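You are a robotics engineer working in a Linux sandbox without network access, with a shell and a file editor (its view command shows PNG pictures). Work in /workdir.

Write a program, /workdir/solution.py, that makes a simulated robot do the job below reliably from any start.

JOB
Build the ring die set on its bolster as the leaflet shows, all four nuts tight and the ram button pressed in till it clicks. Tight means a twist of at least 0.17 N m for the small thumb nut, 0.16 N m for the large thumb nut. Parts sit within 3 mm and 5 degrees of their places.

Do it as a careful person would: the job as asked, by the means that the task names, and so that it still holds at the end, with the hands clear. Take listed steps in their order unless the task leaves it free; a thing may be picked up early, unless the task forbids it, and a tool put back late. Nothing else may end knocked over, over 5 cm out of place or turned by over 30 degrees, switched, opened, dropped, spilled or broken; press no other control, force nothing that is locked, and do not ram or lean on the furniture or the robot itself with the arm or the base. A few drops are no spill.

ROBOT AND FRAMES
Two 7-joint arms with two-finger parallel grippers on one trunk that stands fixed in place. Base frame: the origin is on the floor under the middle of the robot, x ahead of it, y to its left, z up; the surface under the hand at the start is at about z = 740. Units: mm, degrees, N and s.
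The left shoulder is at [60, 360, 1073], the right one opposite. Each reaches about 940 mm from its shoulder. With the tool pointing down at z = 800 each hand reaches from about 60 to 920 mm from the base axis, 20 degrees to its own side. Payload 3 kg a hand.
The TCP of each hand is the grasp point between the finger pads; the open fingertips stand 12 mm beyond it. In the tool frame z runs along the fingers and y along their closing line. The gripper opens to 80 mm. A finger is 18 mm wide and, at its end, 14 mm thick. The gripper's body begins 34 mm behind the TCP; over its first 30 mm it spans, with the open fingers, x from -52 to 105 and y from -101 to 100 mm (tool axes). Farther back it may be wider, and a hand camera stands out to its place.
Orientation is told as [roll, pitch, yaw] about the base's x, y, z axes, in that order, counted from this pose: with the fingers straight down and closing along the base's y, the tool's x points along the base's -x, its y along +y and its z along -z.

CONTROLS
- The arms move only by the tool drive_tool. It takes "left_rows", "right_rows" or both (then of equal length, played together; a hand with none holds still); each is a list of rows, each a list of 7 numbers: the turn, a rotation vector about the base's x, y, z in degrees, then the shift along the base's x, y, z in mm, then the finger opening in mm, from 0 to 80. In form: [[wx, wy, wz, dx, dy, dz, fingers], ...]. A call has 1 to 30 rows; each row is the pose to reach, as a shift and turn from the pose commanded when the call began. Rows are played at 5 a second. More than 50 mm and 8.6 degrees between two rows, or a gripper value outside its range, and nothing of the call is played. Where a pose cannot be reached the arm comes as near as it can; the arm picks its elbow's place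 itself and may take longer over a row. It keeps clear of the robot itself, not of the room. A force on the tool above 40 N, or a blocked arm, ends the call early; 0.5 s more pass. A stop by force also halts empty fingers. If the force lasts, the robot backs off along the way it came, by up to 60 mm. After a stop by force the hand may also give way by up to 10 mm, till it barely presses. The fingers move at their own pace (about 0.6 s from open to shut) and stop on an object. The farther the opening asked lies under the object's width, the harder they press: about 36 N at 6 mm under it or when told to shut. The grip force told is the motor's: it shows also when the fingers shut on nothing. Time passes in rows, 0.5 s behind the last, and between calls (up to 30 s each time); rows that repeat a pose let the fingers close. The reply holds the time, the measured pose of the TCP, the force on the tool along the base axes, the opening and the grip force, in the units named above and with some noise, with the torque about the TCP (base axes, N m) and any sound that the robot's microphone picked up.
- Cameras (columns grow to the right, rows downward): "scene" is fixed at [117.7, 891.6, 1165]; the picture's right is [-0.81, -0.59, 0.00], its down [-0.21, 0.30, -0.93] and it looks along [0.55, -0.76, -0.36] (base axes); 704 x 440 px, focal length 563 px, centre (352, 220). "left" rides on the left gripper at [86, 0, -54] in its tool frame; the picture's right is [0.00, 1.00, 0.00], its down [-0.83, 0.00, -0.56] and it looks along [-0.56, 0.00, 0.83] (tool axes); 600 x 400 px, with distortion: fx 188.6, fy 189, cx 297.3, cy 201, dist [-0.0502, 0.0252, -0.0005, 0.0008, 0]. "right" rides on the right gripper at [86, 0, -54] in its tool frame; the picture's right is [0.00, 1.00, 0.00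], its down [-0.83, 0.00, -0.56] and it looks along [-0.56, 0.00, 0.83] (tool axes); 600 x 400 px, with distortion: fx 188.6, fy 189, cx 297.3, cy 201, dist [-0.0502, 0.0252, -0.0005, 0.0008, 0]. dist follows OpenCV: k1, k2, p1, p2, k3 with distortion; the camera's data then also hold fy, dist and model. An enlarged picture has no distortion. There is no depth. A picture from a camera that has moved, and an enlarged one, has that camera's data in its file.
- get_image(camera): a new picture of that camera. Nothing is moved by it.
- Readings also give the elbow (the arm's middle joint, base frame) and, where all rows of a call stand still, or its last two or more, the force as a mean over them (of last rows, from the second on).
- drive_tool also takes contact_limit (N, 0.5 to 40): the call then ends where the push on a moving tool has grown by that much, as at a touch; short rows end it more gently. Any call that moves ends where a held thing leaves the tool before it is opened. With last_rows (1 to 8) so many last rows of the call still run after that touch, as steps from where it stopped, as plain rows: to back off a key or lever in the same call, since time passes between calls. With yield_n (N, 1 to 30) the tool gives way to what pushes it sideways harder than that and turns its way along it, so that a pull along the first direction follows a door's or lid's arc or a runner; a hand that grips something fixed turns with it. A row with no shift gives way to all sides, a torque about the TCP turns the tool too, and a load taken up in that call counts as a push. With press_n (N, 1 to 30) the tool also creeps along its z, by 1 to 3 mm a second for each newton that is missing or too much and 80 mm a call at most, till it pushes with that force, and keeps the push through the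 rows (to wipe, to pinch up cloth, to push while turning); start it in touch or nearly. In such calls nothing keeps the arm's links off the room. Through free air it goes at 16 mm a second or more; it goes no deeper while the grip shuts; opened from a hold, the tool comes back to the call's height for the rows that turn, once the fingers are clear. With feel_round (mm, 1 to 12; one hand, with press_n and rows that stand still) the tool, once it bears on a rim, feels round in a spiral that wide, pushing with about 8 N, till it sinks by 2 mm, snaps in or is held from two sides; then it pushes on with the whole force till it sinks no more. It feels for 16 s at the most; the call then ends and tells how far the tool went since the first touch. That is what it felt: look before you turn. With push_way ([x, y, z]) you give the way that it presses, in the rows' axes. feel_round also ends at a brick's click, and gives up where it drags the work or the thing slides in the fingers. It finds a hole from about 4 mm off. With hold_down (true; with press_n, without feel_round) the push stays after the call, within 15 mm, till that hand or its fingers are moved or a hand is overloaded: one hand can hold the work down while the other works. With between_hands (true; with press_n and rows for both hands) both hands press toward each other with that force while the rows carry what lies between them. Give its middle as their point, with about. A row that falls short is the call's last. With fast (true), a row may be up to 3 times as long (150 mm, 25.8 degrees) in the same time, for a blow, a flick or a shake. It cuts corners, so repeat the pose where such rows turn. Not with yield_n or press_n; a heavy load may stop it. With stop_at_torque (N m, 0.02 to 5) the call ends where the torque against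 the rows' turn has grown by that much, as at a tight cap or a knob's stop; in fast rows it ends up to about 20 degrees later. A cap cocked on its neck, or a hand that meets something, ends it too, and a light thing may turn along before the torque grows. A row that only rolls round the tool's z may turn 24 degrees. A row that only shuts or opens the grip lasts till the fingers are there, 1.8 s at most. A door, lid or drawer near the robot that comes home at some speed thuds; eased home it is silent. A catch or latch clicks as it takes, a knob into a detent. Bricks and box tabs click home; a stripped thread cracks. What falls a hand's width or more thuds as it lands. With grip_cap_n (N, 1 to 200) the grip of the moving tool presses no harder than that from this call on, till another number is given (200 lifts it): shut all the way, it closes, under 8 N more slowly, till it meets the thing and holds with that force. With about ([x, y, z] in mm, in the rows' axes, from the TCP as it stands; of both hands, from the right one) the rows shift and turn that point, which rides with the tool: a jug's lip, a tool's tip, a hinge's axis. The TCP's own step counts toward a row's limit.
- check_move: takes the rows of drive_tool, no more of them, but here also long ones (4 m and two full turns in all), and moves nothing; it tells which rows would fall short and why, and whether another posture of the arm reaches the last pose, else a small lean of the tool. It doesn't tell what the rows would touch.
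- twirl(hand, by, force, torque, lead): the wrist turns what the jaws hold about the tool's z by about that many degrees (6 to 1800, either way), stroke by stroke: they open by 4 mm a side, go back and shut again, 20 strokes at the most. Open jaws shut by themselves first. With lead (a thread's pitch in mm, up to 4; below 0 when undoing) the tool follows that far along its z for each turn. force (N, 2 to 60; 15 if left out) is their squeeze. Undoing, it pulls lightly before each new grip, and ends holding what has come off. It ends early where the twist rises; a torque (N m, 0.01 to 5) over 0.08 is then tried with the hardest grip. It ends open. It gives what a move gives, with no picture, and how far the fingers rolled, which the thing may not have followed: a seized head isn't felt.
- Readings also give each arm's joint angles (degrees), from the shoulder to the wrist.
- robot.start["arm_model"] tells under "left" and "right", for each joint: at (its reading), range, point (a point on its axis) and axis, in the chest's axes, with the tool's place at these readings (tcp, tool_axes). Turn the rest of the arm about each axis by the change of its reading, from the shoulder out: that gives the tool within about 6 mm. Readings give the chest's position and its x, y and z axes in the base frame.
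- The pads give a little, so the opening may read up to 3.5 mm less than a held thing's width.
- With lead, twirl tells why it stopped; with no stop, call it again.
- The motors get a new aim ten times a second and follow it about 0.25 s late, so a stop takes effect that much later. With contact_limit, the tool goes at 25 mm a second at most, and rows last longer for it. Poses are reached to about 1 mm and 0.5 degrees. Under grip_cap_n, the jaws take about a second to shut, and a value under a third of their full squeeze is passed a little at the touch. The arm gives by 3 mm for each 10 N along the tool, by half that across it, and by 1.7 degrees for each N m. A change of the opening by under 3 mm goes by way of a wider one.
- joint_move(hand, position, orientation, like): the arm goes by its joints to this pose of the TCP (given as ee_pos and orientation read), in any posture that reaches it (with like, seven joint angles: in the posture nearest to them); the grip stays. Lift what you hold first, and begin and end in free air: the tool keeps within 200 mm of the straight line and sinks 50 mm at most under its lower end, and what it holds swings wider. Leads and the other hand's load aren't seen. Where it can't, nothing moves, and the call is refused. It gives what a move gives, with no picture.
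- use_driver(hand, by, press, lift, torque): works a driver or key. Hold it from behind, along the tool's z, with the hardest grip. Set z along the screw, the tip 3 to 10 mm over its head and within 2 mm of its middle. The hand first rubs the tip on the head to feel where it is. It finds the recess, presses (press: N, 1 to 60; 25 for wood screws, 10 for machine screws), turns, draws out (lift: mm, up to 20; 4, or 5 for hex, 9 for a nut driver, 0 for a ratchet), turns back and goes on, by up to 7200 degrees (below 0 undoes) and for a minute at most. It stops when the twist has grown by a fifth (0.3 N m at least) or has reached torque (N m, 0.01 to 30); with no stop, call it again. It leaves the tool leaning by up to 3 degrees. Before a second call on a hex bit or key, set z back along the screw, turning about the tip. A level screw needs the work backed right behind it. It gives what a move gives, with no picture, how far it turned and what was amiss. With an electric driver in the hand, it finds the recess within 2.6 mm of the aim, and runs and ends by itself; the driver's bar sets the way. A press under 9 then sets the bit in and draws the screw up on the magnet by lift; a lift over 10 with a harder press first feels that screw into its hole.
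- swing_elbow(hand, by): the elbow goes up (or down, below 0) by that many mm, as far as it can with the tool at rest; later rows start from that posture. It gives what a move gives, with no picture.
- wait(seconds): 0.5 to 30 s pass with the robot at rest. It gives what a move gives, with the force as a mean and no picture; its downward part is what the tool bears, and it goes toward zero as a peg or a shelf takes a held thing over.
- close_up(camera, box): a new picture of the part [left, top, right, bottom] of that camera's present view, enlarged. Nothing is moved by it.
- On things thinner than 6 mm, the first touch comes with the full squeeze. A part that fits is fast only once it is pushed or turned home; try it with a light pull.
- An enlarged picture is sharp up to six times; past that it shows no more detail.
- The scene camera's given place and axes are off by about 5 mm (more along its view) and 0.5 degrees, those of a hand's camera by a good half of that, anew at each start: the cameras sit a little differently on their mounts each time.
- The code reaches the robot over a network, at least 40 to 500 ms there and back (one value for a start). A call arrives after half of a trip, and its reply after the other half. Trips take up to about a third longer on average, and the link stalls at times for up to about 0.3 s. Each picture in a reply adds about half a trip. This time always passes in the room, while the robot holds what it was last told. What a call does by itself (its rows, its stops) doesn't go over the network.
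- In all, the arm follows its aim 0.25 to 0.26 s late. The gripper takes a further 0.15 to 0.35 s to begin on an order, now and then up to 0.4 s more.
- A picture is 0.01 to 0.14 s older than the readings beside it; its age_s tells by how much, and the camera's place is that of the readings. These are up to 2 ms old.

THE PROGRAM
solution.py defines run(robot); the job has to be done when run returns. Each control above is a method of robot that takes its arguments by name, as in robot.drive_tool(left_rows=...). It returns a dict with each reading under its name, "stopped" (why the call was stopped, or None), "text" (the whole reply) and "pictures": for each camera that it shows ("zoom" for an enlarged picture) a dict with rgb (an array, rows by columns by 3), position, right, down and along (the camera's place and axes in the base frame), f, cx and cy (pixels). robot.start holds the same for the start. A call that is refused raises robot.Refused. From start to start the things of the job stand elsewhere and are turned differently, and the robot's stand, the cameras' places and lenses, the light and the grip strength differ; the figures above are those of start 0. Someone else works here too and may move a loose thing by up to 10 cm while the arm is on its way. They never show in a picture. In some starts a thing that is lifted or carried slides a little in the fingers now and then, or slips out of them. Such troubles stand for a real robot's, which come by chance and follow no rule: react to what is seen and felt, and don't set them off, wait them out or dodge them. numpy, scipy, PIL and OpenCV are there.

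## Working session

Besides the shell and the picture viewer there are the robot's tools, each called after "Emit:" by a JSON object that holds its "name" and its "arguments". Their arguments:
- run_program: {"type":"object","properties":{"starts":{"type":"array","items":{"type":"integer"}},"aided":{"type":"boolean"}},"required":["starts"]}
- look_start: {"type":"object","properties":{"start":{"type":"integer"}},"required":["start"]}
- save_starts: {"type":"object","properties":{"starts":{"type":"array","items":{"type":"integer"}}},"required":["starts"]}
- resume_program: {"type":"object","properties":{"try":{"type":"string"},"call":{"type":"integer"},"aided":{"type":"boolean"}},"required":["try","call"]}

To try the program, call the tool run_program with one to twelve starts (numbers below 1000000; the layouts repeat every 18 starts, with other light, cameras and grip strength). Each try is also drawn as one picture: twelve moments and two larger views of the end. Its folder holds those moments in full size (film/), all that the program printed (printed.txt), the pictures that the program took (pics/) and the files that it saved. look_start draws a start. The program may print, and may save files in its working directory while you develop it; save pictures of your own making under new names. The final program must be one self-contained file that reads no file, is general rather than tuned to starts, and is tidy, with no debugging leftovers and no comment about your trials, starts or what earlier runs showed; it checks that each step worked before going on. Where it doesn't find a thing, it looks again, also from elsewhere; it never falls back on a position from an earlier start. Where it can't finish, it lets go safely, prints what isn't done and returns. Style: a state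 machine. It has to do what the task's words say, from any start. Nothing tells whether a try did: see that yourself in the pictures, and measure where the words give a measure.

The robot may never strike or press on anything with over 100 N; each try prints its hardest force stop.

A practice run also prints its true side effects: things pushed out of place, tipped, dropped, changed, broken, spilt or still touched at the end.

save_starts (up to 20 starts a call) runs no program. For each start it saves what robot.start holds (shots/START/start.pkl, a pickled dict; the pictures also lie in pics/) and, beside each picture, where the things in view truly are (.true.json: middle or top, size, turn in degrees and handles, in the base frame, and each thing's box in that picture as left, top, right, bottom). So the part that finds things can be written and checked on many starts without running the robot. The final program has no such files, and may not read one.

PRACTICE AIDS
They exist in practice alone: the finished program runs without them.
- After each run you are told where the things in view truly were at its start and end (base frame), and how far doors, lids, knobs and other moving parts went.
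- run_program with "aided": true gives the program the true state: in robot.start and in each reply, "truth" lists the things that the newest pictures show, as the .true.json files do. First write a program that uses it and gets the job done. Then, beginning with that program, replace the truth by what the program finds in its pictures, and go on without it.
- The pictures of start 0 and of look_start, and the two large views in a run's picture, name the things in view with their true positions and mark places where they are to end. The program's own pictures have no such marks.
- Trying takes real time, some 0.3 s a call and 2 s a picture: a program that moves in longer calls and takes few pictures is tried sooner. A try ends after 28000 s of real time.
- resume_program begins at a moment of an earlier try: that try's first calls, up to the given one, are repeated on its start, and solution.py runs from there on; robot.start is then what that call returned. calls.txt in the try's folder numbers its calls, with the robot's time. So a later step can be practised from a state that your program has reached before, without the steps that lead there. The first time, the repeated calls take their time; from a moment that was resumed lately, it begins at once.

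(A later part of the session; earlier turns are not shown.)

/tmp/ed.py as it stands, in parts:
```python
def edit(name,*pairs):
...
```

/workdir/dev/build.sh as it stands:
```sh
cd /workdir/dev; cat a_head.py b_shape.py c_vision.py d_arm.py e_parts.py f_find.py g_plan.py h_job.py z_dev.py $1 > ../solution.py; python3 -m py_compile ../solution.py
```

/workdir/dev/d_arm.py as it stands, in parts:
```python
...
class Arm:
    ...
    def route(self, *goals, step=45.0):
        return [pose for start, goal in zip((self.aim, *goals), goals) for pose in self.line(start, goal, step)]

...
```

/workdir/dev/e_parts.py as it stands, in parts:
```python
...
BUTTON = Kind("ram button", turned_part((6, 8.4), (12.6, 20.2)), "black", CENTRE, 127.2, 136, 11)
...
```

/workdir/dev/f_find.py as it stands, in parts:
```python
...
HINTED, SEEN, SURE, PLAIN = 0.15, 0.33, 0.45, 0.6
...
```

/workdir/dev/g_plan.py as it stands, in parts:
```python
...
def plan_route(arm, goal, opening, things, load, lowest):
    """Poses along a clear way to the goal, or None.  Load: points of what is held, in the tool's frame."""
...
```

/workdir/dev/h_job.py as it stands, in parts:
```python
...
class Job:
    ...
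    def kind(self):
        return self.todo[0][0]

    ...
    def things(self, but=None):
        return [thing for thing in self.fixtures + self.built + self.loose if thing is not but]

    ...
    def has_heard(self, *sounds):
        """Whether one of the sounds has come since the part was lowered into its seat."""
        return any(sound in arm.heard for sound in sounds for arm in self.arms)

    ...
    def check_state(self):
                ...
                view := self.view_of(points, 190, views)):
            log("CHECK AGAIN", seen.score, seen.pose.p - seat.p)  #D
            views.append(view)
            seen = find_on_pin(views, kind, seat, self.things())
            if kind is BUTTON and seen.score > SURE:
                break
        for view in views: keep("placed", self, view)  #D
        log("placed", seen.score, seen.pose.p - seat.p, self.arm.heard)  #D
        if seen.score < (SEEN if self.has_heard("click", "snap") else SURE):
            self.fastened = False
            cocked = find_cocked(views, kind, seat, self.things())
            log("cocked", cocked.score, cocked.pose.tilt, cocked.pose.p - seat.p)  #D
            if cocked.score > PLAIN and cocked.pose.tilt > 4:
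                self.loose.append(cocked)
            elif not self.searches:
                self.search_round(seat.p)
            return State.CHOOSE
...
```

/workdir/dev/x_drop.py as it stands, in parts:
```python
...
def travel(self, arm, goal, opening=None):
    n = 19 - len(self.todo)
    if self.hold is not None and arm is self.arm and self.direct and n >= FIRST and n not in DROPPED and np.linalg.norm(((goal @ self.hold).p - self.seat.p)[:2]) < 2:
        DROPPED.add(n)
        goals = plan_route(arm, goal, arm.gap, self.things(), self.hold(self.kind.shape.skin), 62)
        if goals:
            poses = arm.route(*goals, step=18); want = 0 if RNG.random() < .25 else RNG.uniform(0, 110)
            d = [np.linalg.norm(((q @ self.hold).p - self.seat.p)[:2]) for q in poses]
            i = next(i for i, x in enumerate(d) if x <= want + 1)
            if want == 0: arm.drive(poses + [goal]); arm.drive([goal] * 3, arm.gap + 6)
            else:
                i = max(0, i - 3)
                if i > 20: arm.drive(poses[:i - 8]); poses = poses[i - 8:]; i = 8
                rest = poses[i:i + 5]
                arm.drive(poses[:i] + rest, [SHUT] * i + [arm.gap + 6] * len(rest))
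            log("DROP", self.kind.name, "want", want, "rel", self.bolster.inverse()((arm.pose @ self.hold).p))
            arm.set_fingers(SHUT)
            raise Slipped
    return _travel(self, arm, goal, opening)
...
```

```bash
cd /workdir/dev; cat g_plan.py t6.py
```

```text
# ---------------------------------------------------------------- room for the hand

PALM = 34.0
FINGERTIP = 12.0
HALF_FINGER = 9.0
HAND = Shape([(0, 0, 32, -100, -62), (0, 0, 46, -160, -100), (0, 0, 55, -290, -160)],
             [(0, 0, 19, 101, -46, -PALM), (0, 0, 23, 101, -100, -46), (0, 0, 26, 45, -100, -55),
              (0, 0, 34, 101, -150, -100), (-41, 0, 11, 18, -79, -43), (42, 0, 13, 6, -100, -77),
              (67, 0, 13, 6, -90, -64), (93, 0, 17, 14, -81, -47)])
# The middle of the palm is left out: it comes close to the pin that a part is threaded on.
HAND_POINTS = np.array([p for p in HAND.surface(5) if np.linalg.norm(p - (0, 0, -PALM)) > 21])
FINGER_POINTS = Shape(boxes=[(0, 7, 9.5, 7, -PALM, FINGERTIP)]).surface(3.5)
FINGER_POINTS[:, 1] *= np.interp(FINGER_POINTS[:, 2], (-22, FINGERTIP), (26.4 / 14, 1))
WRIST_POINTS = Shape([(0, 0, 60, -60, 60)]).surface(15)
AMPLE = 25.0
HOVER = 60.0
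CARRY_STEP = 18.0


@dataclass(eq=False)
class Reach:
    """A pose that an arm might take.  Hold is the pose of the part in the tool's frame."""
    cost: float
    arm: Arm
    tool: Pose
    opening: float
    hold: Pose = None


def finger_shape(opening):
    return Shape(boxes=[(0, side * (opening / 2 + thick / 2), 10.5, thick / 2, z0, z1) for side in (1, -1)
                        for thick, z0, z1 in ((19, -2, FINGERTIP + 0.5), (26, -PALM, -2))])


def clearance(points, things):
    """Least distance from the points to the things; anything over AMPLE counts as AMPLE."""
    least, low, high = AMPLE, points.min(0) - AMPLE, points.max(0) + AMPLE
    for thing in things:
        first, last = thing.bounds()
        if (first < high).all() and (last > low).all():
            near = points[((points > first - AMPLE) & (points < last + AMPLE)).all(1)]
            least = thing.distance(near).min(initial=least)
    return least


def room(arm, tool, opening, things):
    """Clearance of the fingers and of the rest of the hand."""
    finger = FINGER_POINTS + Y * opening / 2
    wrist = arm.wrist(tool)
    forearm = [WRIST_POINTS + wrist + reach * unit(arm.shoulder - wrist) for reach in (0, 120, 240)]
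    body = np.vstack([tool(HAND_POINTS), *forearm])
    return (clearance(tool(np.vstack([finger, finger * (1, -1, 1)])), things),
            min(clearance(body, things), body[:, 2].min() - BENCH))


def ranked(reaches, things):
    """Yields those that are clear of the things, as is the way up, the best by cost and clearance first."""
    queue = sorted((reach.cost, n, False, reach) for n, reach in enumerate(reaches))
    while queue:
        cost, n, measured, reach = heapq.heappop(queue)
        if measured:
            yield replace(reach, cost=cost)
            continue
        fingers = body = AMPLE
        for rise in (0, 40, 80):
            fingers, body = np.minimum((fingers, body), room(reach.arm, reach.tool.shifted(rise * UP), reach.opening, things))
            if fingers < 1 or body < 2:
                break
        else:
            cramp = 0.1 * max(0, 12 - fingers) ** 2 + 0.1 * max(0, 18 - body) ** 2
            heapq.heappush(queue, (cost + cramp, n, True, reach))


def within_reach(arm, tools, opening, hold=None, cost=0.0, rise=HOVER):
    """Reaches for those of the tool poses that the arm can come down to, dearer where they strain it."""
    for tool in tools:
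        if arm.reaches(tool) and arm.reaches(tool.shifted(rise * UP)):
            strain = (0.01 * abs(arm.yaw(tool) - arm.yaw(arm.aim)) + 0.1 * max(0, abs(arm.wrist_turn(tool)) - 120)
                      + 0.5 * max(0, arm.stretch(tool) - 700))
            yield Reach(cost + strain, arm, tool, opening, hold)


def spun(tool, about, step):
    """The tool pose turned all the way round the upright through a point."""
    return [tool.turned(UP * yaw, about) for yaw in np.arange(0, 360, step)]


def plan_route(arm, goal, opening, things, load, lowest):
    """Poses along a clear way to the goal, or None.  Load: points of what is held, in the tool's frame."""
    hanging = np.vstack([FINGER_POINTS, HAND_POINTS, load])

    def clear_by(tool):
        own = min(room(arm, tool, opening, things))
        return min(own, clearance(tool(load), things)) if len(load) else own

    def via(tool, level, pull=0):
        short = BENCH + level - tool(hanging)[:, 2].min()
        return tool.shifted(UP * max(0.0, short) - pull * unit((tool.p - arm.shoulder) * (1, 1, 0)))

    def apart(tool, other):
        return np.linalg.norm((tool.p - other.p)[:2]) + turn_between(tool, other)

    def free(tool, margin):
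        needed = min([margin] + [have + max(0, apart(tool, end) - 5) / 3 for end, have in ends])
        return 250 < arm.stretch(tool) < max(720, arm.stretch(start) + 1) and clear_by(tool) >= needed

    def sag(tool, margin):
        most = min(tool(hanging)[:, 2].min() - BENCH - lowest, tool.p[2] - min(start.p[2], goal.p[2]))
        drops = itertools.takewhile(lambda drop: free(tool.shifted(-drop * UP), margin), np.arange(12, most + 1, 12))
        return max(drops, default=0)

    def carried_low(vias, margin):
        """The way through the via points, nowhere higher than need be."""
        track = vias[:1] + [tool for pair in itertools.pairwise(vias) for tool in arm.line(*pair, CARRY_STEP)]
        sags, steps = np.array([sag(tool, margin) for tool in track], float), np.arange(len(track))
        sags[[0, -1]] = np.minimum(sags[[0, -1]], (vias[0].p[2] - start.p[2], vias[-1].p[2] - goal.p[2]))
        sags = (sags + 0.8 * CARRY_STEP * np.abs(steps - steps[:, None])).min(1)
        track = [tool.shifted(-drop * UP) for tool, drop in zip(track, sags)]
        return arm.line(start, track[0], CARRY_STEP) + track[1:] + arm.line(track[-1], goal, CARRY_STEP)

    start = arm.aim
    ends = [(tool, clear_by(tool) - 1.5) for tool in (start, goal)]
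    ways = sorted(itertools.product(range(lowest, 400, 40), (0, 80, 160)), key=sum)
    for margin, (level, pull) in itertools.product((18, 8, 2), [(0, 0)] * int(apart(start, goal) < 20) + ways):
        pulled = [via(tool, level, pull) for tool in (start, goal) if pull and arm.stretch(tool) > 560]
        vias, goals = [via(start, level), *pulled, via(goal, level)], [start]
        for tool in (*vias, goal):
            if np.linalg.norm(tool.p - goals[-1].p) > 1 or tool is goal:
                goals.append(tool)
        if all(free(tool, margin) for tool in arm.route(*goals[1:], step=15)):
            return carried_low(vias, margin) if len(load) else arm.route(*goals[1:])
    return None


# ---------------------------------------------------------------- ways to hold a part

# For each lean of the tool: the way up in its frame, and the lowest level that keeps the hand off the bench.
LEANS = np.arange(-60, 66)
LEANT_UP = np.array([leant_tool(0, lean).R[2] for lean in LEANS])
LEANT_LOWEST = np.maximum(5 - (LEANT_UP @ HAND_POINTS.T).min(1), 0.5 - (LEANT_UP @ FINGER_POINTS.T).min(1))


def overhang(tool, direction):
    """How far the fingertips stand out from the grasp point in a direction."""
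    return FINGERTIP * (tool.axis @ direction) + HALF_FINGER * abs(tool.R[:, 0] @ direction)


def grasp_pose(part, yaw, lean=0.0, shift=0.0):
    """Tool pose on a part that rests any way up.  The fingers' closing line is level, or lies in a plate."""
    shape, pose, tool = part.shape, part.pose, leant_tool(yaw, lean)
    if shape.boxes and part.lying:
        flat = standing(*pose.p[:2], pose.level, heading(pose.R[:, 0]))
        return pose @ flat.inverse() @ grasp_pose(replace(part, pose=flat), yaw, lean, shift)
    if abs(tool.R[:, 1] @ pose.axis) > 0.5:
        height = shape.height / 2
    elif pose.tilt > 120:
        height = np.mean(max(shape.cylinders, key=lambda cylinder: cylinder[2])[3:])
    else:
        height = part.kind.grip_floor + overhang(tool, -pose.axis)
    place = pose(height * UP) - turn(UP * yaw) @ X * shift
    place[2] = max(place[2], pose(shape.skin)[:, 2].min() + 1.5 + overhang(tool, -UP))
    return tool.shifted(place)


def held_width(shape, hold):
    """The width that the fingers close on."""
    points = hold(shape.skin)
    between = (np.abs(points[:, 0]) < HALF_FINGER) & (points[:, 2] < FINGERTIP)
    return 2 * np.abs(points[between, 1]).max(initial=0)


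def grasps(arms, part, tool):
    """The reaches for a grasp and for its likes round the part.  Arms: what each arm costs."""
    hold = tool.inverse() @ part.pose
    width = held_width(part.shape, hold)
    if part.pose.tilt > 1 and not part.shape.boxes:
        width = max(width, 2 * part.shape.radius)
    step = 360 if part.lying else 180 if part.shape.boxes else 7.5
    if width + 10 < WIDE_OPEN:
        tools = spun(tool, part.pose.p, step)
        for arm, cost in arms.items():
            yield from within_reach(arm, tools, width + 10, hold, cost)


def upright_grasp(part):
    """The grasp with which a standing part goes into its seat."""
    return grasp_pose(part, heading(part.pose.R[:, 0]), shift=part.kind.grip_shift)


def moving_grasps(arms, part):
    """The reaches with which a part can be moved elsewhere, the cheaper the nearer it gets to standing."""
    kind, shape = part.kind, part.shape
    rolled = part.lying and not shape.boxes
    if rolled:
        ways = list(itertools.product((0, 180), range(-48, 49, 8)))
        ways += [(90, 0), (270, 0)] * int(abs(part.pose.tilt - 90) < 10)
    else:
        ways = list(itertools.product((0, 180) if part.lying else [0], (0, 36, -36, 54, -54) if shape.boxes else [0]))
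    ends = [part, part.reversed()] if rolled and kind.reversible else [part]
    for end, (quarter, shift), lean in itertools.product(ends, ways, range(-60, 61, 5)):
        tool = grasp_pose(end, heading(end.pose.axis if rolled else end.pose.R[:, 0]) + quarter, lean, shift)
        hold = tool.inverse() @ end.pose
        if rolled and shift and not 0 < hold.inverse().p[2] < shape.height:
            continue
        if tool(HAND_POINTS)[:, 2].min() > BENCH + 2 and HAND.distance(hold(shape.skin)).min() > 2:
            cost = righting(kind, hold)[0] + 0.1 * abs(lean) + 0.1 * abs(shift)
            yield from grasps(dict.fromkeys(arms, cost), end, tool)


def righting(kind, hold):
    """(cost, tool, tilt at rest) of the best way to put a held part down at the origin so that it stands."""
    levels = -(LEANT_UP @ hold(kind.shape.skin).T).min(1)
    tilts = np.degrees(np.arccos(np.clip(LEANT_UP @ hold.axis, -1, 1))).round().astype(int)
    rests = ndimage.maximum_filter1d(kind.shape.settles, 9)[tilts]
    drops = np.maximum(0, LEANT_LOWEST - levels)
    costs = rests / 2 + 0.3 * np.abs(tilts - rests) + 2 * drops + 0.05 * np.abs(LEANS)
    n = np.argmin(costs)
    tool = kind.shape.grounded(leant_tool(0, LEANS[n]).R @ hold.R) @ hold.inverse()
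    return costs[n], tool.shifted(drops[n] * UP), rests[n]


def presses(arm, part):
    """The reaches in which the shut fingertips touch the top of a part, upright or leaning."""
    skin = part.pose(part.shape.skin)
    top = skin[skin[:, 2] > skin[:, 2].max() - 1]
    tips = [(x, y, FINGERTIP) for x in (-HALF_FINGER, HALF_FINGER) for y in (-14, 14)]
    leans = [(0, 0), *itertools.product((15, 25, 35, 50), range(-150, 181, 30))]
    for (lean, aside), yaw in itertools.product(leans, range(0, 360, 15)):
        bearing = arm.bearing(part.middle)
        tool = tool_pose((0, 0, 0), bearing + yaw, turn(UP * (bearing + aside)) @ Y * -lean)
        corners = tool(tips)
        touch = corners[corners[:, 2] < corners[:, 2].min() + 0.5].mean(0)
        place = top.mean(0) - 0.5 * np.std(top[:, :2], 0).min() * unit(tool.axis * (1, 1, 0))
        yield from within_reach(arm, [tool.shifted(place - touch)], SHUT, cost=0.2 * lean + 0.01 * abs(aside))


def slide_path(press, part, arms, things):
    """Shifts that lead a part, clear of the things, to where it is easy to grip or else has most room."""
    skin = part.pose(part.shape.skin)
    upper = skin[skin[:, 2] > skin[:, 2].min() + 5]
    low = skin - UP * (skin[:, 2].min() - BENCH)
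    least_gap = min(4.0, clearance(upper, things)) - 0.5
    least_room = min(3.0, *room(press.arm, press.tool, SHUT, things))
    paths, visited, roomiest = deque([[np.zeros(3)]]), {(0, 0, 0)}, (-np.inf, None)
    while paths and len(paths[0]) < 20:
        path = paths.popleft()
        if part.pose.tilt < 1:
            there = replace(part, pose=part.pose.shifted(path[-1]))
            pick = next(ranked(grasps(dict.fromkeys(arms, 0), there, upright_grasp(there)), things), None)
            if pick and pick.cost < 8:
                return path
        elif roomiest[0] >= AMPLE:
            break
        if len(path) > 1:
            roomiest = max(roomiest, (clearance(low + path[-1], things), path), key=lambda entry: entry[0])
        for step in sorted(itertools.product((0, -15, 15), (0, -15, 15), [0]), key=np.linalg.norm):
            shift = path[-1] + step
            if tuple(shift) not in visited:
                visited.add(tuple(shift))
                tool = press.tool.shifted(shift)
                if (clearance(upper + shift, things) > least_gap and press.arm.reaches(tool)
                        and min(room(press.arm, tool, SHUT, things)) >= least_room):
                    paths.append(path + [shift])
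    return roomiest[1]
# dry run of the state machine with a perfect fake robot and no vision
import lib
from lib import *
np.set_printoptions(suppress=True,linewidth=200,precision=1)
class Refused(Exception): pass
class Fake:
    Refused=Refused
    def __init__(s,k):
        s.start=pickle.load(open(f'../shots/{k}/start.pkl','rb'));s.r={k:v for k,v in s.start.items() if k!='pictures'};s.rows=0;s.calls=0
        s.P={a:Pose(s.r[a+'_ee_pos'],Rotation.from_euler('xyz',s.r[a+'_orientation'],degrees=True).as_matrix()@FINGERS_DOWN) for a in('left','right')}
    def check_move(s,**k): return dict(text='every row is in reach')
    def drive_tool(s,left_rows=None,right_rows=None,**o):
        a='left' if left_rows else 'right';rows=left_rows or right_rows;assert 1<=len(rows)<=30;P0=last=s.P[a];s.rows+=len(rows);s.calls+=1
        for r in rows:
            P=Pose(P0.p+r[3:6],turn(r[:3])@P0.R);sw=turn_vector(P.R@last.R.T);d=np.linalg.norm(P.p-last.p)
            assert d<=50 and 0<=r[6]<=80 and (np.linalg.norm(sw)<=8.6 or np.linalg.norm(sw)<=24 and d<.1 and np.linalg.norm(np.cross(sw,P.axis))<.1),(sw,d);last=P
        j=s.job;stopped=None
        if 'contact_limit' in o and j.hold is not None and j.direct and j.kind.pitch: P=P.shifted(UP*(j.kind.level+5.5-(P@j.hold).level))
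        s.P[a]=P;s.r[a+'_ee_pos']=P.p;s.r[a+'_orientation']=Rotation.from_matrix(P.R@FINGERS_DOWN).as_euler('xyz',degrees=True)
        g=rows[-1][6];s.r[a+'_finger_gap']=g if g>0 or not j.pick or j.pick.hold is None else held_width(j.kind.shape,j.pick.hold)-.8
        s.r[a+'_moment']=[0,0,.3*(g==0)];s.r['time']+=len(rows)*.2+.7;s.r['stopped']=stopped;s.r['heard']='snap' if 'contact_limit' in o else ''
        return dict(s.r)
class DV:
    def __init__(s,a): s.camera=a.pose@a.mount
Arm.look=lambda a,p:DV(a)
lib.rate=lambda v,g,o:replace(g,score=.8)
lib.find_on_pin=lambda v,k,s,o:Thing(k.shape,s,k,.8)
lib.keep=lambda *a:None
VERB=os.environ.get('V')
def log(*a):
    if VERB: print(*[np.round(x,1) if isinstance(x,(np.ndarray,float,tuple)) else x for x in a])
    elif a[0]=='hover' and (not a[3] or a[5]>12): print(f'[{J[0].kind.name} {a[1][0]} direct {a[3]} cost {a[5]:.0f} lean {a[9]:.0f} room {a[-1][0]:.0f},{a[-1][1]:.0f}]',end=' ')
    elif a[0]=='spot': print(f'[spot {a[1][:2].round()} lean {a[5]:.0f} tilt {a[7]:.0f}]',end=' ')
    elif a[0]=='slide path': print('[slide',a[1],round(a[2]),a[5],']',end=' ')
    elif a[0] in('TRAVEL','TROUBLE'): print('!!!',J[0].kind.name,a,end=' ')
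    elif a[0]=='arc' and (a[2]-a[1]<24 or J[0].kind is LARGE_NUT and a[2]-a[1]<130): print('arc',round(a[2]-a[1]),end=' ')
lib.log=log;lib.print=lambda *a:None;J=[None]
class Dry(Job):
    def seen_in_hand(s,e): return e
    def put_down(s):
        hold=s.hold;arm=s.arm;d=arm.drive;box=[]
        def spy(poses,openings=None,**k):
            if len(poses)==6 and openings is not None: box.append(arm.pose@hold)
            return d(poses,openings,**k)
        arm.drive=spy;place=Job.put_down(s);del arm.drive;P=box[0];sh=s.kind.shape;t=sh.settles[round(P.tilt)]
        yaw=heading(P.R[:,0]) if sh.boxes else heading(P.axis)
        s.next=Thing(sh,Pose((*place(sh.middle)[:2],0),turn(UP*yaw))@sh.grounded(turn(Y*t)),s.kind);return place
    def lose_sight_of(s,p):
        s.next=p;return Job.lose_sight_of(s,p)
    def search_state(s):
        if getattr(s,'next',None) is None: raise Trouble('lacking')
        s.view_of(circle_points(*s.next.middle[:2],NEAR,750,20)[0],170,[]);s.loose.append(s.next);s.next=None;return State.CHOOSE
    def survey_state(s): return State.CHOOSE
def setup(k):
    R=Fake(k);L=pickle.load(open(f'lay{k}.pkl','rb'));job=J[0]=R.job=Dry(R)
    job.bolster=Pose(*L['bol']);leaflet=Pose(*L['leaflet'])
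    job.fixtures=[Thing(BOLSTER,job.bolster),Thing(LEAFLET,leaflet),Thing(LEAFLET_FOOT,leaflet@LEAFLET_STAND.inverse())]
    K={q.name:q for q in LEAFLET_ORDER+[HOLDER]}
    job.loose=[Thing(K[n].shape,Pose(p,R_),K[n]) for n,p,R_ in L['parts']]
    if k==17 and len(job.loose)<20: job.loose.append(Thing(ROD.shape,standing(959,-308),ROD))
    places=np.array([t.pose.p[:2] for t in job.fixtures[:1]+job.loose]);job.free_area=np.array([places.min(0),places.max(0)])
    return job,R
if __name__=='__main__':
  for k in map(int,sys.argv[1:]):
    job,R=setup(k);t0=time.time();print('L',k,end=' ')
    if os.environ.get('FALL'):
        rng=np.random.default_rng(k)
        for t in job.loose:
            if t.shape.cylinders and t.kind is not BUTTON and rng.random()<.35:
                rest=t.kind.rests[rng.integers(1,len(t.kind.rests))];t.pose=Pose((*t.pose.p[:2],0),turn(UP*rng.uniform(0,360)))@rest
    job.run()
    print('| left',len(job.todo),'calls',R.calls,'t',round(R.r['time']),'cpu',round(time.time()-t0),flush=True)
```

```bash
cd /workdir/dev; cat ed.py r; cat > /tmp/a.py <<'EOF'
from ed import edit
edit('h_job', '''(SEEN if self.has_heard("click", "snap") else SURE)''', '''(SEEN if kind is BUTTON and self.has_heard("click", "snap") else SURE)''')
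edit('x_drop', '''        goals = plan_route(arm, goal, arm.gap, self.things(), self.hold(self.kind.shape.skin), 62)
        if goals:
            poses = arm.route(*goals, step=18); want''', '''        poses = plan_route(arm, goal, arm.gap, self.things(), self.hold(self.kind.shape.skin), 62)
        if poses:
            want''')
EOF
./r /tmp/a.py; sh build.sh; (./r t6.py 13 17 5 > /tmp/o1.txt 2>&1 &) ; ./r t6.py 6 11 0 > /tmp/o2.txt 2>&1; sleep 20; cat /tmp/o1.txt /tmp/o2.txt
```

```text
def edit(name,*pairs):
    p=f'/workdir/dev/{name}.py';s=open(p).read()
    for a,b in zip(pairs[::2],pairs[1::2]):
        if isinstance(a,tuple):
            assert s.count(a[0])==1,(a[0],s.count(a[0]));i=s.index(a[0]);j=s.index(a[1],i);s=s[:i]+b+s[j:]
        else:
            assert s.count(a)==1,(a,s.count(a));s=s.replace(a,b)
    open(p,'w').write(s)
#!/bin/sh
# run a scratch script with dev on the path
cd /workdir/dev; OMP_NUM_THREADS=1 PYTHONPATH=$PYTHONPATH:/workdir/dev exec python3 -u "$@"
L 13 [core rod r direct False cost 5 lean 35 room 25,23] [spot [ 581. -158.] lean 35 tilt 0] [die spring r direct False cost 2 lean 15 room 25,25] [spot [521. -58.] lean 15 tilt 0] [stop collar r direct False cost 14 lean 30 room 25,13] [spot [ 541. -118.] lean 30 tilt 0] [upper punch r direct False cost 0 lean 0 room 25,25] [spot [ 581. -238.] lean 0 tilt 0] [ram button r direct False cost 9 lean 0 room 3,25] [spot [ 581. -238.] lean 0 tilt 0] | left 0 calls 361 t 985 cpu 80
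L 17 [core rod r direct False cost 15 lean 45 room 25,18] [spot [ 596. -321.] lean 45 tilt 0] [lower punch r direct False cost 2 lean 10 room 25,25] [spot [ 576. -301.] lean 10 tilt 0] | left 0 calls 333 t 916 cpu 73
L 5 [slide left 15 [-30.  15.   0.] ] | left 0 calls 320 t 873 cpu 59
L 6 [slide right 35 [-60. -30.   0.] ] [large thumb nut l direct False cost 29 lean 30 room 25,5] [spot [598. 364.] lean 30 tilt 0] | left 0 calls 327 t 890 cpu 76
L 11 [slide left 0 [ -45. -135.    0.] ] [guide bush r direct False cost 5 lean 25 room 25,18] [spot [ 592. -382.] lean 25 tilt 0] [large thumb nut l direct False cost 17 lean 25 room 16,10] [spot [612. 338.] lean 25 tilt 0] | left 0 calls 334 t 921 cpu 77
L 0 | left 0 calls 314 t 862 cpu 54
```

```bash
cd /workdir/dev; cat b_shape.py c_vision.py
```

```text
# ---------------------------------------------------------------- shapes

class Shape:
    """Upright cylinders (x, y, r, z0, z1), boxes (x, y, hx, hy, z0, z1) and rims of holes (x, y, r, z)."""

    def __init__(self, cylinders=(), boxes=(), rims=()):
        self.cylinders, self.boxes, self.rims = list(cylinders), list(boxes), list(rims)
        blocks = np.array([(x, y, r, r, z0, z1) for x, y, r, z0, z1 in self.cylinders] + self.boxes, float)
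        self.bounds = np.array([np.c_[blocks[:, :2] - blocks[:, 2:4], blocks[:, 4]].min(0),
                                np.c_[blocks[:, :2] + blocks[:, 2:4], blocks[:, 5]].max(0)])
        self.height = self.bounds[1, 2]
        self.radius = max([np.hypot(x, y) + r for x, y, r, *_ in self.cylinders]
                          + [np.hypot(abs(x) + hx, abs(y) + hy) for x, y, hx, hy, *_ in self.boxes])

    def sharp_edges(self, spacing):
        """Points and tangents of the edges that do not depend on the viewpoint."""
        circles = self.rims + [(x, y, r, z) for x, y, r, *ends in self.cylinders for z in ends]
        pieces = [circle_points(*c, spacing) for c in circles]
        for x, y, hx, hy, *ends in self.boxes:
            corners = [(x + hx, y + hy), (x - hx, y + hy), (x - hx, y - hy), (x + hx, y - hy)]
            pieces += [line_points((*corners[i - 1], z), (*corners[i], z), spacing)
                       for i in range(4) for z in ends]
        return [np.vstack(column) for column in zip(*pieces)]

    def edges(self, eye, spacing):
        """Points and tangents of all edges and outlines that can be seen from eye."""
        pieces = [self.sharp_edges(spacing)]
        for x, y, r, z0, z1 in self.cylinders:
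            offset = eye[:2] - (x, y)
            if np.linalg.norm(offset) > r:
                spread = np.arccos(r / np.linalg.norm(offset))
                for a in np.radians(heading(offset)) + np.array([spread, -spread]):
                    foot = (x + r * np.cos(a), y + r * np.sin(a))
                    pieces.append(line_points((*foot, z0), (*foot, z1), spacing))
        points, tangents = (np.vstack(column) for column in zip(*pieces))
        seen = ~self.hides(eye, points)
        return points[seen], tangents[seen]

    def hides(self, eye, points, grow=-0.15):
        """Which of the points lie behind this shape as seen from eye."""
        ray = eye - points
        ray[np.abs(ray) < 1e-9] = 1e-9

        def slab(axis, low, high):
            a, b = ((bound - points[:, axis]) / ray[:, axis] for bound in (low - grow, high + grow))
            return np.minimum(a, b), np.maximum(a, b)

        def crosses(*spans):
            enter, leave = zip(*spans)
            return np.maximum(np.max(enter, 0), 0) < np.minimum(np.min(leave, 0), 1)

        hidden = np.zeros(len(points), bool)
        for x, y, r, z0, z1 in self.cylinders:
            q = points[:, :2] - (x, y)
            a, b = (ray[:, :2] ** 2).sum(1), (q * ray[:, :2]).sum(1)
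            root = np.sqrt(np.maximum(b * b - a * ((q * q).sum(1) - (r + grow) ** 2), 0))
            hidden |= crosses(((-b - root) / a, (-b + root) / a), slab(2, z0, z1))
        for x, y, hx, hy, z0, z1 in self.boxes:
            hidden |= crosses(slab(0, x - hx, x + hx), slab(1, y - hy, y + hy), slab(2, z0, z1))
        return hidden

    def surface(self, spacing):
        """Points spread over the outside of the shape, its edges and corners included."""
        def steps(low, high):
            return np.linspace(low, high, int(np.ceil((high - low) / spacing)) + 1)

        pieces = []
        for x, y, r, z0, z1 in self.cylinders:
            rings = [(r, z) for z in steps(z0, z1)] + [(q, z) for q in steps(0, r)[:-1] for z in (z0, z1)]
            pieces += [circle_points(x, y, *ring, spacing)[0] for ring in rings]
        for x, y, hx, hy, z0, z1 in self.boxes:
            block = np.stack(np.meshgrid(steps(x - hx, x + hx), steps(y - hy, y + hy), steps(z0, z1)), -1)
            shell = np.ones(block.shape[:3], bool)
            shell[1:-1, 1:-1, 1:-1] = False
            pieces.append(block[shell])
        points = np.vstack(pieces)
        return points[np.abs(self.distance(points)) < 0.01]

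    @cached_property
    def skin(self):
        return self.surface(4)

    @cached_property
    def core(self):
        """Points well inside the material."""
        across = np.arange(-self.radius, self.radius, max(2, self.radius / 15))
        points = np.stack(np.meshgrid(across, across, np.arange(2, self.height + 2, 2.5)), -1).reshape(-1, 3)
        return points[self.distance(points) < -1]

    @cached_property
    def middle(self):
        """The centre of mass."""
        if self.boxes:
            return UP * self.boxes[0][5] / 2
        bore = self.rims[0][2] if self.rims else 0
        _, _, r, z0, z1 = np.transpose(self.cylinders)
        return UP * np.average((z0 + z1) / 2, weights=(r ** 2 - bore ** 2) * (z1 - z0))

    @cached_property
    def settles(self):
        """For each whole degree of tilt, the tilt at which the shape comes to rest when it is let go."""
        if self.boxes:
            return np.where(np.arange(181) < 90, 0, 180)
        tilts = np.radians(np.arange(181))
        heights = np.max([r * np.sin(tilts) + (self.middle[2] - z) * np.cos(tilts)
                          for _, _, r, *ends in self.cylinders for z in ends], axis=0)
        downhill = np.array([max(0, t - 1) + np.argmin(heights[max(0, t - 1):t + 2]) for t in range(181)])
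        for _ in range(8):
            downhill = downhill[downhill]
        return downhill

    def grounded(self, axes):
        """The pose with these axes in which the shape touches the bench with its middle over the origin."""
        return Pose(np.r_[-(axes @ self.middle)[:2], BENCH - (self.skin @ axes[2]).min()], axes)

    def distance(self, points):
        """Distance of each point from the shape, below zero inside."""
        nearest = np.full(len(points), np.inf)
        px, py, pz = points.T
        gaps = [(np.hypot(px - x, py - y) - r, np.maximum(z0 - pz, pz - z1))
                for x, y, r, z0, z1 in self.cylinders]
        gaps += [(np.abs(px - x) - hx, np.abs(py - y) - hy, np.maximum(z0 - pz, pz - z1))
                 for x, y, hx, hy, z0, z1 in self.boxes]
        for gap in map(np.array, gaps):
            outside = np.sqrt((np.maximum(gap, 0) ** 2).sum(0))
            nearest = np.minimum(nearest, outside + np.minimum(gap.max(0), 0))
        for x, y, r in {rim[:3] for rim in self.rims}:
            nearest = np.maximum(nearest, r - np.hypot(px - x, py - y))
        return nearest


def circle_points(x, y, r, z, spacing):
    a = np.linspace(0, 2 * np.pi, max(12, int(2 * np.pi * r / spacing)), endpoint=False)
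    return (np.c_[x + r * np.cos(a), y + r * np.sin(a), np.full(len(a), z)],
            np.c_[-np.sin(a), np.cos(a), np.zeros(len(a))])


def line_points(start, end, spacing):
    start, end = np.array(start, float), np.array(end, float)
    count = max(1, int(np.linalg.norm(end - start) / spacing))
    share = (np.arange(count)[:, None] + 0.5) / count
    return start + share * (end - start), np.tile(unit(end - start), (count, 1))


# ---------------------------------------------------------------- seeing

FAINT_EDGE = 4.0
EDGE_DOUBT = 0.25
INDEPENDENT_EDGES = 12


class View:
    """An enlarged picture from a hand's camera."""

    def __init__(self, picture, arm):
        self.arm = arm
        self.rgb = picture["rgb"]
        self.focal = picture["f"]
        self.centre = np.array([picture["cx"], picture["cy"]]) - 0.5
        self.reported, self.reading = camera_pose(picture), arm.pose
        self.fingers = Thing(finger_shape(arm.gap), self.tool)
        smooth = cv2.GaussianBlur(self.rgb.astype(np.float32), (0, 0), 0.8)
        self.tones = 100 * np.log(smooth + 40)

    @property
    def camera(self):
        return self.reported.shifted(-self.arm.camera_bias) @ self.arm.mount_error

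    @property
    def tool(self):
        return self.reported.shifted(-self.arm.camera_bias) @ self.arm.mount.inverse()

    def project(self, points):
        local = self.camera.inverse()(points)
        return local[..., :2] / np.maximum(local[..., 2:], 1.0) * self.focal + self.centre

    def inside(self, pixels, margin=3):
        return ((pixels > margin) & (pixels < np.array(self.rgb.shape[1::-1]) - 1 - margin)).all(-1)

    def sample(self, image, pixels):
        pixels = pixels.astype(np.float32)
        return cv2.remap(image, pixels[..., 0], pixels[..., 1], cv2.INTER_LINEAR,
                         borderMode=cv2.BORDER_REPLICATE)

    def plan(self, grid, level):
        """The picture laid out on a level plane, and the mask of what it covers."""
        camera = self.camera
        lens = np.array([[self.focal, 0, self.centre[0]], [0, self.focal, self.centre[1]], [0, 0, 1]])
        cell_to_ray = np.c_[X * grid.step, Y * grid.step, np.r_[grid.low, BENCH + level] - camera.p]
        warp = dict(M=lens @ camera.R.T @ cell_to_ray, dsize=grid.size,
                    flags=cv2.INTER_LINEAR | cv2.WARP_INVERSE_MAP)
        blur = 0.45 * grid.step * self.focal / (camera.p[2] - BENCH - level)
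        tones = cv2.GaussianBlur(self.tones, (0, 0), blur) if blur > 0.9 else self.tones
        covered = cv2.warpPerspective(np.ones(tones.shape[:2], np.uint8), **warp)
        return (cv2.warpPerspective(tones, borderMode=cv2.BORDER_REPLICATE, **warp),
                cv2.erode(covered, np.ones((5, 5), np.uint8)).astype(np.float32))


class Grid:
    """A rectangle of the bench, cut into square cells; keeps the edge maps made for it."""

    def __init__(self, views, low, high, step):
        self.views, self.low, self.step = views, np.array(low, float), step
        self.size = tuple(fft.next_fast_len(int(n)) for n in (np.array(high) - low) / step)
        self.spectra = {}

    def edge_spectrum(self, level):
        """Spectrum of the edges on a level plane: strength 0..1, phase twice their direction."""
        if level not in self.spectra:
            total, count = 0, 0.5
            for view in self.views:
                tones, covered = view.plan(self, level)
                gx, gy = (cv2.Sobel(tones, -1, *order, scale=1 / 8) for order in ((1, 0), (0, 1)))
                xx, yy, xy = (np.einsum("ijk,ijk->ij", a, b) for a, b in ((gx, gx), (gy, gy), (gx, gy)))
                total = total + covered * (xx - yy + 2j * xy) / (xx + yy + FAINT_EDGE ** 2)
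                count = count + covered
            self.spectra[level] = fft.fft2((total / count).astype(np.complex64))
        return self.spectra[level]

    def match(self, outline, yaw):
        """For each cell, how well the edges agree with a level outline standing there."""
        points, tangents = (v @ turn(UP * yaw).T for v in outline)
        phase = (tangents[:, 1] - 1j * tangents[:, 0]) ** 2
        cells = np.round(points[:, :2] / self.step).astype(int) % self.size
        spectrum = 0
        for level in np.unique(points[:, 2]):
            here = points[:, 2] == level
            stamp = np.zeros(self.size[::-1], np.complex64)
            np.add.at(stamp, (cells[here, 1], cells[here, 0]), phase[here])
            spectrum = spectrum + self.edge_spectrum(level) * np.conj(fft.fft2(stamp))
        return fft.ifft2(spectrum).real / len(points)

    def best_places(self, shape, count, rest=standing(0, 0), yaws=None):
        """The likeliest poses of a shape: its pose at rest, turned about the upright and shifted."""
        lying = 1 < rest.tilt < 179
        if yaws is None:
            yaws = np.arange(0, 360 if lying else 180 if shape.boxes else 1, 3.0 if shape.boxes else 10.0)
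        points, tangents = shape.edges(rest.inverse()(1e5 * UP), self.step / 2)
        points, tangents = rest(points) - BENCH * UP, tangents @ rest.R.T
        on_top = ~shape.hides(rest.inverse()(1e5 * UP), rest.inverse()(points + (BENCH + 0.5) * UP), grow=0.1)
        if lying:
            points[:, 2] = 4 * np.round(points[:, 2] / 4)
            on_top = np.abs(tangents[:, 2]) < 0.7
        outline = points[on_top].round(2), tangents[on_top]
        best, best_yaw = np.full(self.size[::-1], -np.inf), np.zeros(self.size[::-1])
        for yaw in yaws:
            score = self.match(outline, yaw)
            best_yaw[score > best] = yaw
            best = np.maximum(best, score)
        apart = int(max(12, shape.radius / 2) / self.step) | 1
        rows, columns = np.nonzero(best == ndimage.maximum_filter(best, apart))
        order = np.argsort(-best[rows, columns])[:count]
        return [Pose((*(self.low + self.step * np.array([c, r])), 0), turn(UP * best_yaw[r, c])) @ rest
                for r, c in zip(rows[order], columns[order])]


class EdgeMatch:
    """The edges of a posed shape, matched to those in one view within reach (mm)."""

    def __init__(self, view, shape, pose, reach, screens=()):
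        camera = view.camera
        scale = view.focal / np.linalg.norm(pose.p - camera.p)
        points, tangents = shape.edges(pose.inverse()(camera.p), np.clip(2.5 / scale, 0.8, 3.0))
        points, tangents = pose(points), tangents @ pose.R.T
        pixels = view.project(points)
        usable = view.inside(pixels)
        for screen in (view.fingers, *screens):
            usable &= ~screen.hides(camera.p, points)
        self.share = usable.mean() if len(usable) else 0.0
        points, tangents, pixels = points[usable], tangents[usable], pixels[usable]
        self.count = len(points)
        self.offset, self.weight, self.support = np.zeros(0), np.zeros(0), 0.0
        self.by_pose = self.by_camera = np.zeros((0, 6))
        if not self.count:
            return
        along = view.project(points + 0.1 * tangents) - pixels
        normal = np.c_[-along[:, 1], along[:, 0]] / np.maximum(np.hypot(*along.T), 1e-9)[:, None]
        span = max(1.5, reach * scale)
        self.offset, strength = self.nearest_edges(view, pixels, normal, span)
        self.weight = strength / (1 + (self.offset / max(0.6, span / 3)) ** 2)
        self.weight *= INDEPENDENT_EDGES * self.share / self.count / max(0.55, EDGE_DOUBT * scale) ** 2
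        self.support = float(np.mean(strength * (np.abs(self.offset) < max(1.0, 0.6 * scale))))
        local = camera.inverse()(points)
        slope = np.c_[normal, -(normal * local[:, :2]).sum(1) / local[:, 2]] * view.focal / local[:, 2:]
        in_base = slope @ camera.R.T
        self.by_pose = np.c_[in_base, np.radians(np.cross(points - pose.p, in_base))]
        self.by_camera = -np.c_[slope, np.radians(np.cross(local, slope))]

    @staticmethod
    def nearest_edges(view, pixels, normal, span):
        """Offset (pixels, along the normal) and strength (0..1) of the best edge near each pixel."""
        steps = np.arange(-np.ceil(span) - 1, np.ceil(span) + 1.1, 0.5)
        line = pixels[:, None] + normal[:, None] * steps[:, None]
        side = np.c_[normal[:, 1], -normal[:, 0]][:, None]
        left, middle, right = (view.sample(view.tones, line + k * side) for k in (-1, 0, 1))
        profile = (left + middle + right) / 3
        across = np.linalg.norm(profile[:, 2:] - profile[:, :-2], axis=2)
        lengthwise = np.linalg.norm(right - left, axis=2)[:, 2:-2] / 2
        before, here, after = across[:, :-2], across[:, 1:-1], across[:, 2:]
        steps = steps[2:-2]
        strength = ((here >= before) & (here > after)) * here ** 2 / (
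            here ** 2 + FAINT_EDGE ** 2 + 4 * lengthwise ** 2)
        pick = np.arange(len(pixels)), np.argmax(strength * here ** 0.25 * np.exp(-(steps / span) ** 2), 1)
        bend = np.minimum(before[pick] - 2 * here[pick] + after[pick], -1e-6)
        return steps[pick[1]] + np.clip(0.25 * (before[pick] - after[pick]) / bend, -0.5, 0.5), strength[pick]


def solve_weighted(slopes, offsets, weights, moved, spread):
    """One least-squares step that also pulls what has moved so far back, by its expected spread."""
    pull = 1 / np.asarray(spread, float) ** 2
    weighted = slopes * weights[:, None]
    return np.linalg.solve(weighted.T @ slopes + np.diag(pull), weighted.T @ offsets - pull * moved)


def fit(views, shape, pose, spread, screens=(), reaches=(3, 2, 1.5, 1, 0.7, 0.7)):
    """Fits a shape to the views.  Spread: how freely it may shift and turn along the base's axes.

    Returns its pose and the share of its edges that the views bear out.
    """
    moved, support = np.zeros(6), 0.0
    for reach in reaches:
        matches = [m for m in (EdgeMatch(v, shape, pose, reach, screens) for v in views) if m.share > 0.3]
        if not matches:
            return pose, 0.0
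        support = np.average([m.support for m in matches], weights=[m.share for m in matches])
        step = solve_weighted(np.vstack([m.by_pose for m in matches]), np.hstack([m.offset for m in matches]),
                              np.hstack([m.weight for m in matches]), moved, np.maximum(spread, 1e-4))
        moved += step
        pose = pose.turned(step[3:], pose.p).shifted(step[:3])
    return pose, support


def calibrate(views, shape, pose):
    """Finds how each camera really sits on its hand, from views of one shape.  Returns the shape's pose."""
    arms = list(dict.fromkeys(view.arm for view in views))
    for arm in arms:
        own = [view for view in views if view.arm is arm]
        slopes = np.vstack([np.c_[np.eye(3), view.reading.R] for view in own])
        offsets = np.hstack([view.reported.p - view.reading(arm.mount.p) for view in own])
        found = solve_weighted(slopes, offsets, np.full(len(offsets), 25.0), np.zeros(6), [0.6] * 6)
        arm.camera_bias, arm.mount = found[:3], arm.mount.shifted(found[3:])
    moved = np.zeros(6 + 6 * len(arms))
    spread = [9, 9, 0.3, 0.01, 0.01, 5] + [3, 3, 3, 0.3, 0.3, 0.3] * len(arms)
    for reach in np.geomspace(9, 0.7, 16):
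        matches = [(view.arm, EdgeMatch(view, shape, pose, reach)) for view in views]
        slopes = [np.hstack([m.by_pose] + [m.by_camera * (arm is other) for other in arms]) for arm, m in matches]
        step = solve_weighted(np.vstack(slopes), np.hstack([m.offset for _, m in matches]),
                              np.hstack([m.weight for _, m in matches]), moved, spread)
        moved += step
        pose = pose.turned(step[3:6], pose.p).shifted(step[:3])
        for arm, change in zip(arms, step[6:].reshape(-1, 6)):
            arm.mount_error = arm.mount_error @ Pose(change[:3], turn(change[3:]))
    return standing(*pose.p[:2], yaw=heading(pose.R[:, 0]))
```

```bash
cd /workdir/dev; cat f_find.py
```

```text
# ---------------------------------------------------------------- finding things

# How freely a fit may shift and turn a thing.
ON_BENCH = [6, 6, 0, 0, 0, 8]
LEANING = [6, 6, 5, 6, 6, 8]
ON_PIN = [0.3, 0.3, 3, 0.3, 0.3, 0.5]
IN_FINGERS = [0.3, 0.3, 3, 1.5, 1.5, 0.3]
LONG_FIT = 6, 5, 4, 3, 2.5, 2, 1.5, 1, 1
# Red less green, blue less green and brightness, each against the bench top around the part.
COLOURS = {"steel": (-15, 18, 0), "black": (-17, 22, -50), "white": (-16, 19, 43), "green": (-67, -13, 5),
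           "red": (43, 13, -56), "brass": (3, -24, -30), "blue": (-52, 58, -15)}
# Scores from which a match is worth a closer look, counts as seen, as seen for sure, and leaves no doubt.
HINTED, SEEN, SURE, PLAIN = 0.15, 0.33, 0.45, 0.6


@dataclass(eq=False)
class Thing:
    """A part where it was last seen, or something else that is in the way."""
    shape: Shape
    pose: Pose
    kind: Kind = None
    score: float = 1.0
    views: list = ()    # from nearby, if it had to be searched for

    @property
    def middle(self):
        return self.pose(self.shape.middle)

    @property
    def top(self):
        return self.bounds()[1][2] - BENCH

    @property
    def lying(self):
        return 1 < self.pose.tilt < 179

    @property
    def tall(self):
        return self.top > 55

    def distance(self, points):
        return self.shape.distance(self.pose.inverse()(points))

    def bounds(self):
        corners = self.pose(list(itertools.product(*self.shape.bounds.T)))
        return corners.min(0), corners.max(0)

    def hides(self, eye, points):
        back = self.pose.inverse()
        return self.shape.hides(back(eye), back(points), grow=0.6)

    def overlaps(self, other):
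        if {self.kind, other.kind} == {HOLDER, BUTTON}:
            return False
        return (np.linalg.norm(self.pose.p - other.pose.p) < self.shape.radius + other.shape.radius + 80
                and any(np.sum(b.distance(a.pose(a.shape.core)) < 0) > 0.03 * len(a.shape.core)
                        for a, b in ((self, other), (other, self))))

    def reversed(self):
        """The same part in the same place with its other end up."""
        return replace(self, pose=self.pose @ Pose(UP * self.shape.height, turn(180 * X)))


def off_colour(views, thing, colour):
    """How far a thing's colour is from the one named; up to 1 is a match."""
    core = thing.pose(thing.shape.core)
    around = circle_points(*thing.middle[:2], thing.shape.radius + 25, BENCH, 6)[0]
    samples = []
    for view in views:
        patches = [pixels[view.inside(pixels)] for pixels in (view.project(core), view.project(around))]
        if len(patches[0]) > 0.6 * len(core) and len(patches[1]) > 4:
            own, bench = (np.median(view.sample(view.tones, pixels[None])[0], 0) for pixels in patches)
            red, green, blue = own - bench
            samples.append((red - green, blue - green, green))
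    if not samples:
        return 1.0
    return np.linalg.norm((np.median(samples, 0) - COLOURS[colour]) / (16, 16, 50))


def showing(views, point, screens=()):
    return [view for view in views if view.inside(view.project(point), -15)
            and not any(screen.hides(view.camera.p, point[None])[0] for screen in screens)]


def takes_in(views, thing):
    return any(view.inside(view.project(thing.pose(thing.shape.skin))).mean() > 0.7 for view in views)


def screening(things, part):
    """Those of the things that are tall or near enough to hide some of the part."""
    return [thing for thing in things if thing.distance(part.middle[None])[0] < thing.top + part.shape.radius]


def rate(views, guess, others, spread=ON_BENCH):
    """The guessed part as it best fits the views nearby, with a score for its edges and its colour."""
    screens = screening(others, guess)
    views = showing(views, guess.middle + 8 * UP, screens)
    reaches = LONG_FIT if spread is LEANING else (4, 2.5, 1.5, 1)
    pose, support = fit(views, guess.shape, guess.pose, spread, screens, reaches)
    seen = replace(guess, pose=pose)
    seen.score = (support - 0.25 * max(0.0, off_colour(views, seen, guess.kind.colour) - 1)
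                  - 0.08 * (spread is LEANING))
    return seen


def has_gone(views, part, others):
    """Whether the views show the part's place without the part."""
    views = showing(views, part.middle, screening(others, part))
    return takes_in(views, part) and rate(views, part, others).score < 0.25


def find_on_pin(views, kind, seat, others):
    """The part at whatever height it is best seen between its seat and the top of its pin."""
    screens = screening(others, Thing(kind.shape, seat))
    rises = np.arange(0, kind.entry + 2 - kind.level, 2.5)
    fits = [fit(views, kind.shape, seat.shifted(rise * UP), ON_PIN, screens, (2, 1.5, 1, 0.7)) for rise in rises]
    pose, support = max(fits, key=lambda result: result[1] + 0.05 * (result[0].level < kind.level + 2))
    return Thing(kind.shape, pose, kind, support)


def find_cocked(views, kind, seat, others):
    """The part as it is best seen when taken to hang askew on its pin."""
    screens = screening(others, Thing(kind.shape, seat))
    starts = (seat.turned(turn(UP * way) @ seat.R[:, 1] * 14, seat(kind.shape.middle)).shifted(rise * UP)
              for way in range(0, 360, 180 if kind.shape.boxes else 60)
              for rise in np.arange(4, kind.entry + 8 - kind.level, 6))
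    pose, support = max((fit(views, kind.shape, start, LEANING, screens, LONG_FIT) for start in starts),
                        key=lambda result: result[1])
    return Thing(kind.shape, pose, kind, support, views)


def find_in_hand(view, shape, hold, screens):
    """A held part's pose in the tool's frame, also if it has slid or swung far, or None."""
    def tried(drop, swing):
        guess = view.tool @ hold.turned(swing * Y, np.zeros(3)).shifted(drop * UP)
        return fit([view], shape, guess, IN_FINGERS, screens, reaches=(4, 3, 2, 1, 0.7, 0.7))

    pose, support = tried(0, 0)
    if 0 < support < 0.6:
        far = max(itertools.starmap(tried, itertools.product(range(0, 25, 4), (0, -6, 6, -14, 14, -24, 24))),
                  key=lambda result: result[1])
        if far[1] > max(SURE, support + 0.12):
            pose, support = far
    log("in hand", support, (view.tool.inverse() @ pose).p - hold.p, turn_between(pose, view.tool @ hold))  #D
    return view.tool.inverse() @ pose if support > SEEN else None


def floors(grid, known):
    """(level, thing) of the flat tops within the grid on which a fallen part may lie."""
    high = grid.low + grid.step * np.array(grid.size)
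    return [(round(thing.pose.level + thing.shape.boxes[0][5]), thing) for thing in known
            if thing.shape.boxes and thing.pose.tilt < 5
            and (thing.bounds()[0][:2] < high).all() and (thing.bounds()[1][:2] > grid.low).all()]


def guesses(grid, kind, rests, tops, known, count):
    """Likely places of a part in each of the resting poses, on the bench and on the flat tops."""
    for rest, (level, floor) in itertools.product(rests, [(0, None), *tops]):
        places = grid.best_places(kind.shape, 100, rest.shifted(level * UP))
        free = (thing for thing in (Thing(kind.shape, pose, kind) for pose in places)
                if (floor is None or floor.distance(np.array([[*thing.middle[:2], BENCH + level]]))[0] < 8)
                and not any(thing.overlaps(other) for other in known) and takes_in(grid.views, thing))
        yield from itertools.islice(free, count if floor is None else 1)


def sightings_of(grid, kind, known, count, fallen, leaning):
    """Matches for a kind of part: upright on the bench or, if it may have fallen, any way up on anything."""
    rests, tops = (kind.rests, floors(grid, known)) if fallen and kind is not HOLDER else (kind.rests[:1], [])
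    sightings = [rate(grid.views, guess, known) for guess in guesses(grid, kind, rests, tops, known, 5 + count)]
    if leaning and not any(thing.score > PLAIN for thing in sightings):
        starts = sightings + list(guesses(grid, kind, kind.leanings, tops, known, 2))
        refits = (rate(grid.views, start, known, LEANING) for start in starts)
        sightings += [thing for thing in refits if thing.score > SURE and not any(map(thing.overlaps, known))]
    return sightings


def find_parts(grid, wanted, known, fallen=False, leaning=False, least=SEEN):
    """The best matches for the wanted kinds (a Counter), clear of the known things."""
    sightings = [thing for kind, count in wanted.items()
                 for thing in sightings_of(grid, kind, known, count, fallen, leaning)]
    holders = sorted((thing for thing in known + sightings if thing.kind is HOLDER), key=lambda thing: -thing.score)
    if wanted[BUTTON] and holders:
        sightings += [rate(grid.views, Thing(BUTTON.shape, holders[0].pose @ socket, BUTTON), known)
                      for socket in SOCKETS]
    found = []
    for sighting in sorted(sightings, key=lambda thing: -thing.score):
        lacking = wanted[sighting.kind] > sum(thing.kind is sighting.kind for thing in found)
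        if lacking and sighting.score > least and not any(map(sighting.overlaps, found)):
            found.append(sighting)
    return found


def find_bolster(views):
    """Its pose and how well it is borne out.  Each camera is taken alone, as they do not agree yet."""
    results = []
    for arm in dict.fromkeys(view.arm for view in views):
        own = [view for view in views if view.arm is arm]
        for guess in Grid(own, *WORK_AREA, 4).best_places(Shape(boxes=[BOLSTER_PLATE]), 8):
            pose, support = fit(showing(own, guess.p), BOLSTER, guess, ON_BENCH, reaches=(8, 6, 4, 3, 2))
            results.append((pose, support - 0.25 * max(0.0, off_colour(own, Thing(BOLSTER, pose), "black") - 1)))
    pose, support = max(results, key=lambda result: result[1])
    return standing(*pose.p[:2], yaw=(heading(pose.R[:, 0]) + 90) % 180 - 90), support


def find_leaflet(views, bolster):
    """The card's pose and how well it is borne out."""
    x, _, top = LEAFLET_STAND((300, 0, 0))
    rails = Shape(boxes=[(0, 0, 0.5, 210, 0, LEAFLET_STAND.p[2]), (x, 0, 0.5, 210, top - 1, top)])
    grid = Grid(views, bolster.p[:2] + (60, -500), bolster.p[:2] + (560, 500), 3)
    return max((fit(views, LEAFLET, guess @ LEAFLET_STAND, [9, 30, 1, 0, 0.5, 5],
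                    reaches=(30, 20, 12, 8, 5, 3, 2))
                for guess in grid.best_places(rails, 10, yaws=np.arange(-30, 31, 1.0))),
               key=lambda result: result[1])
```

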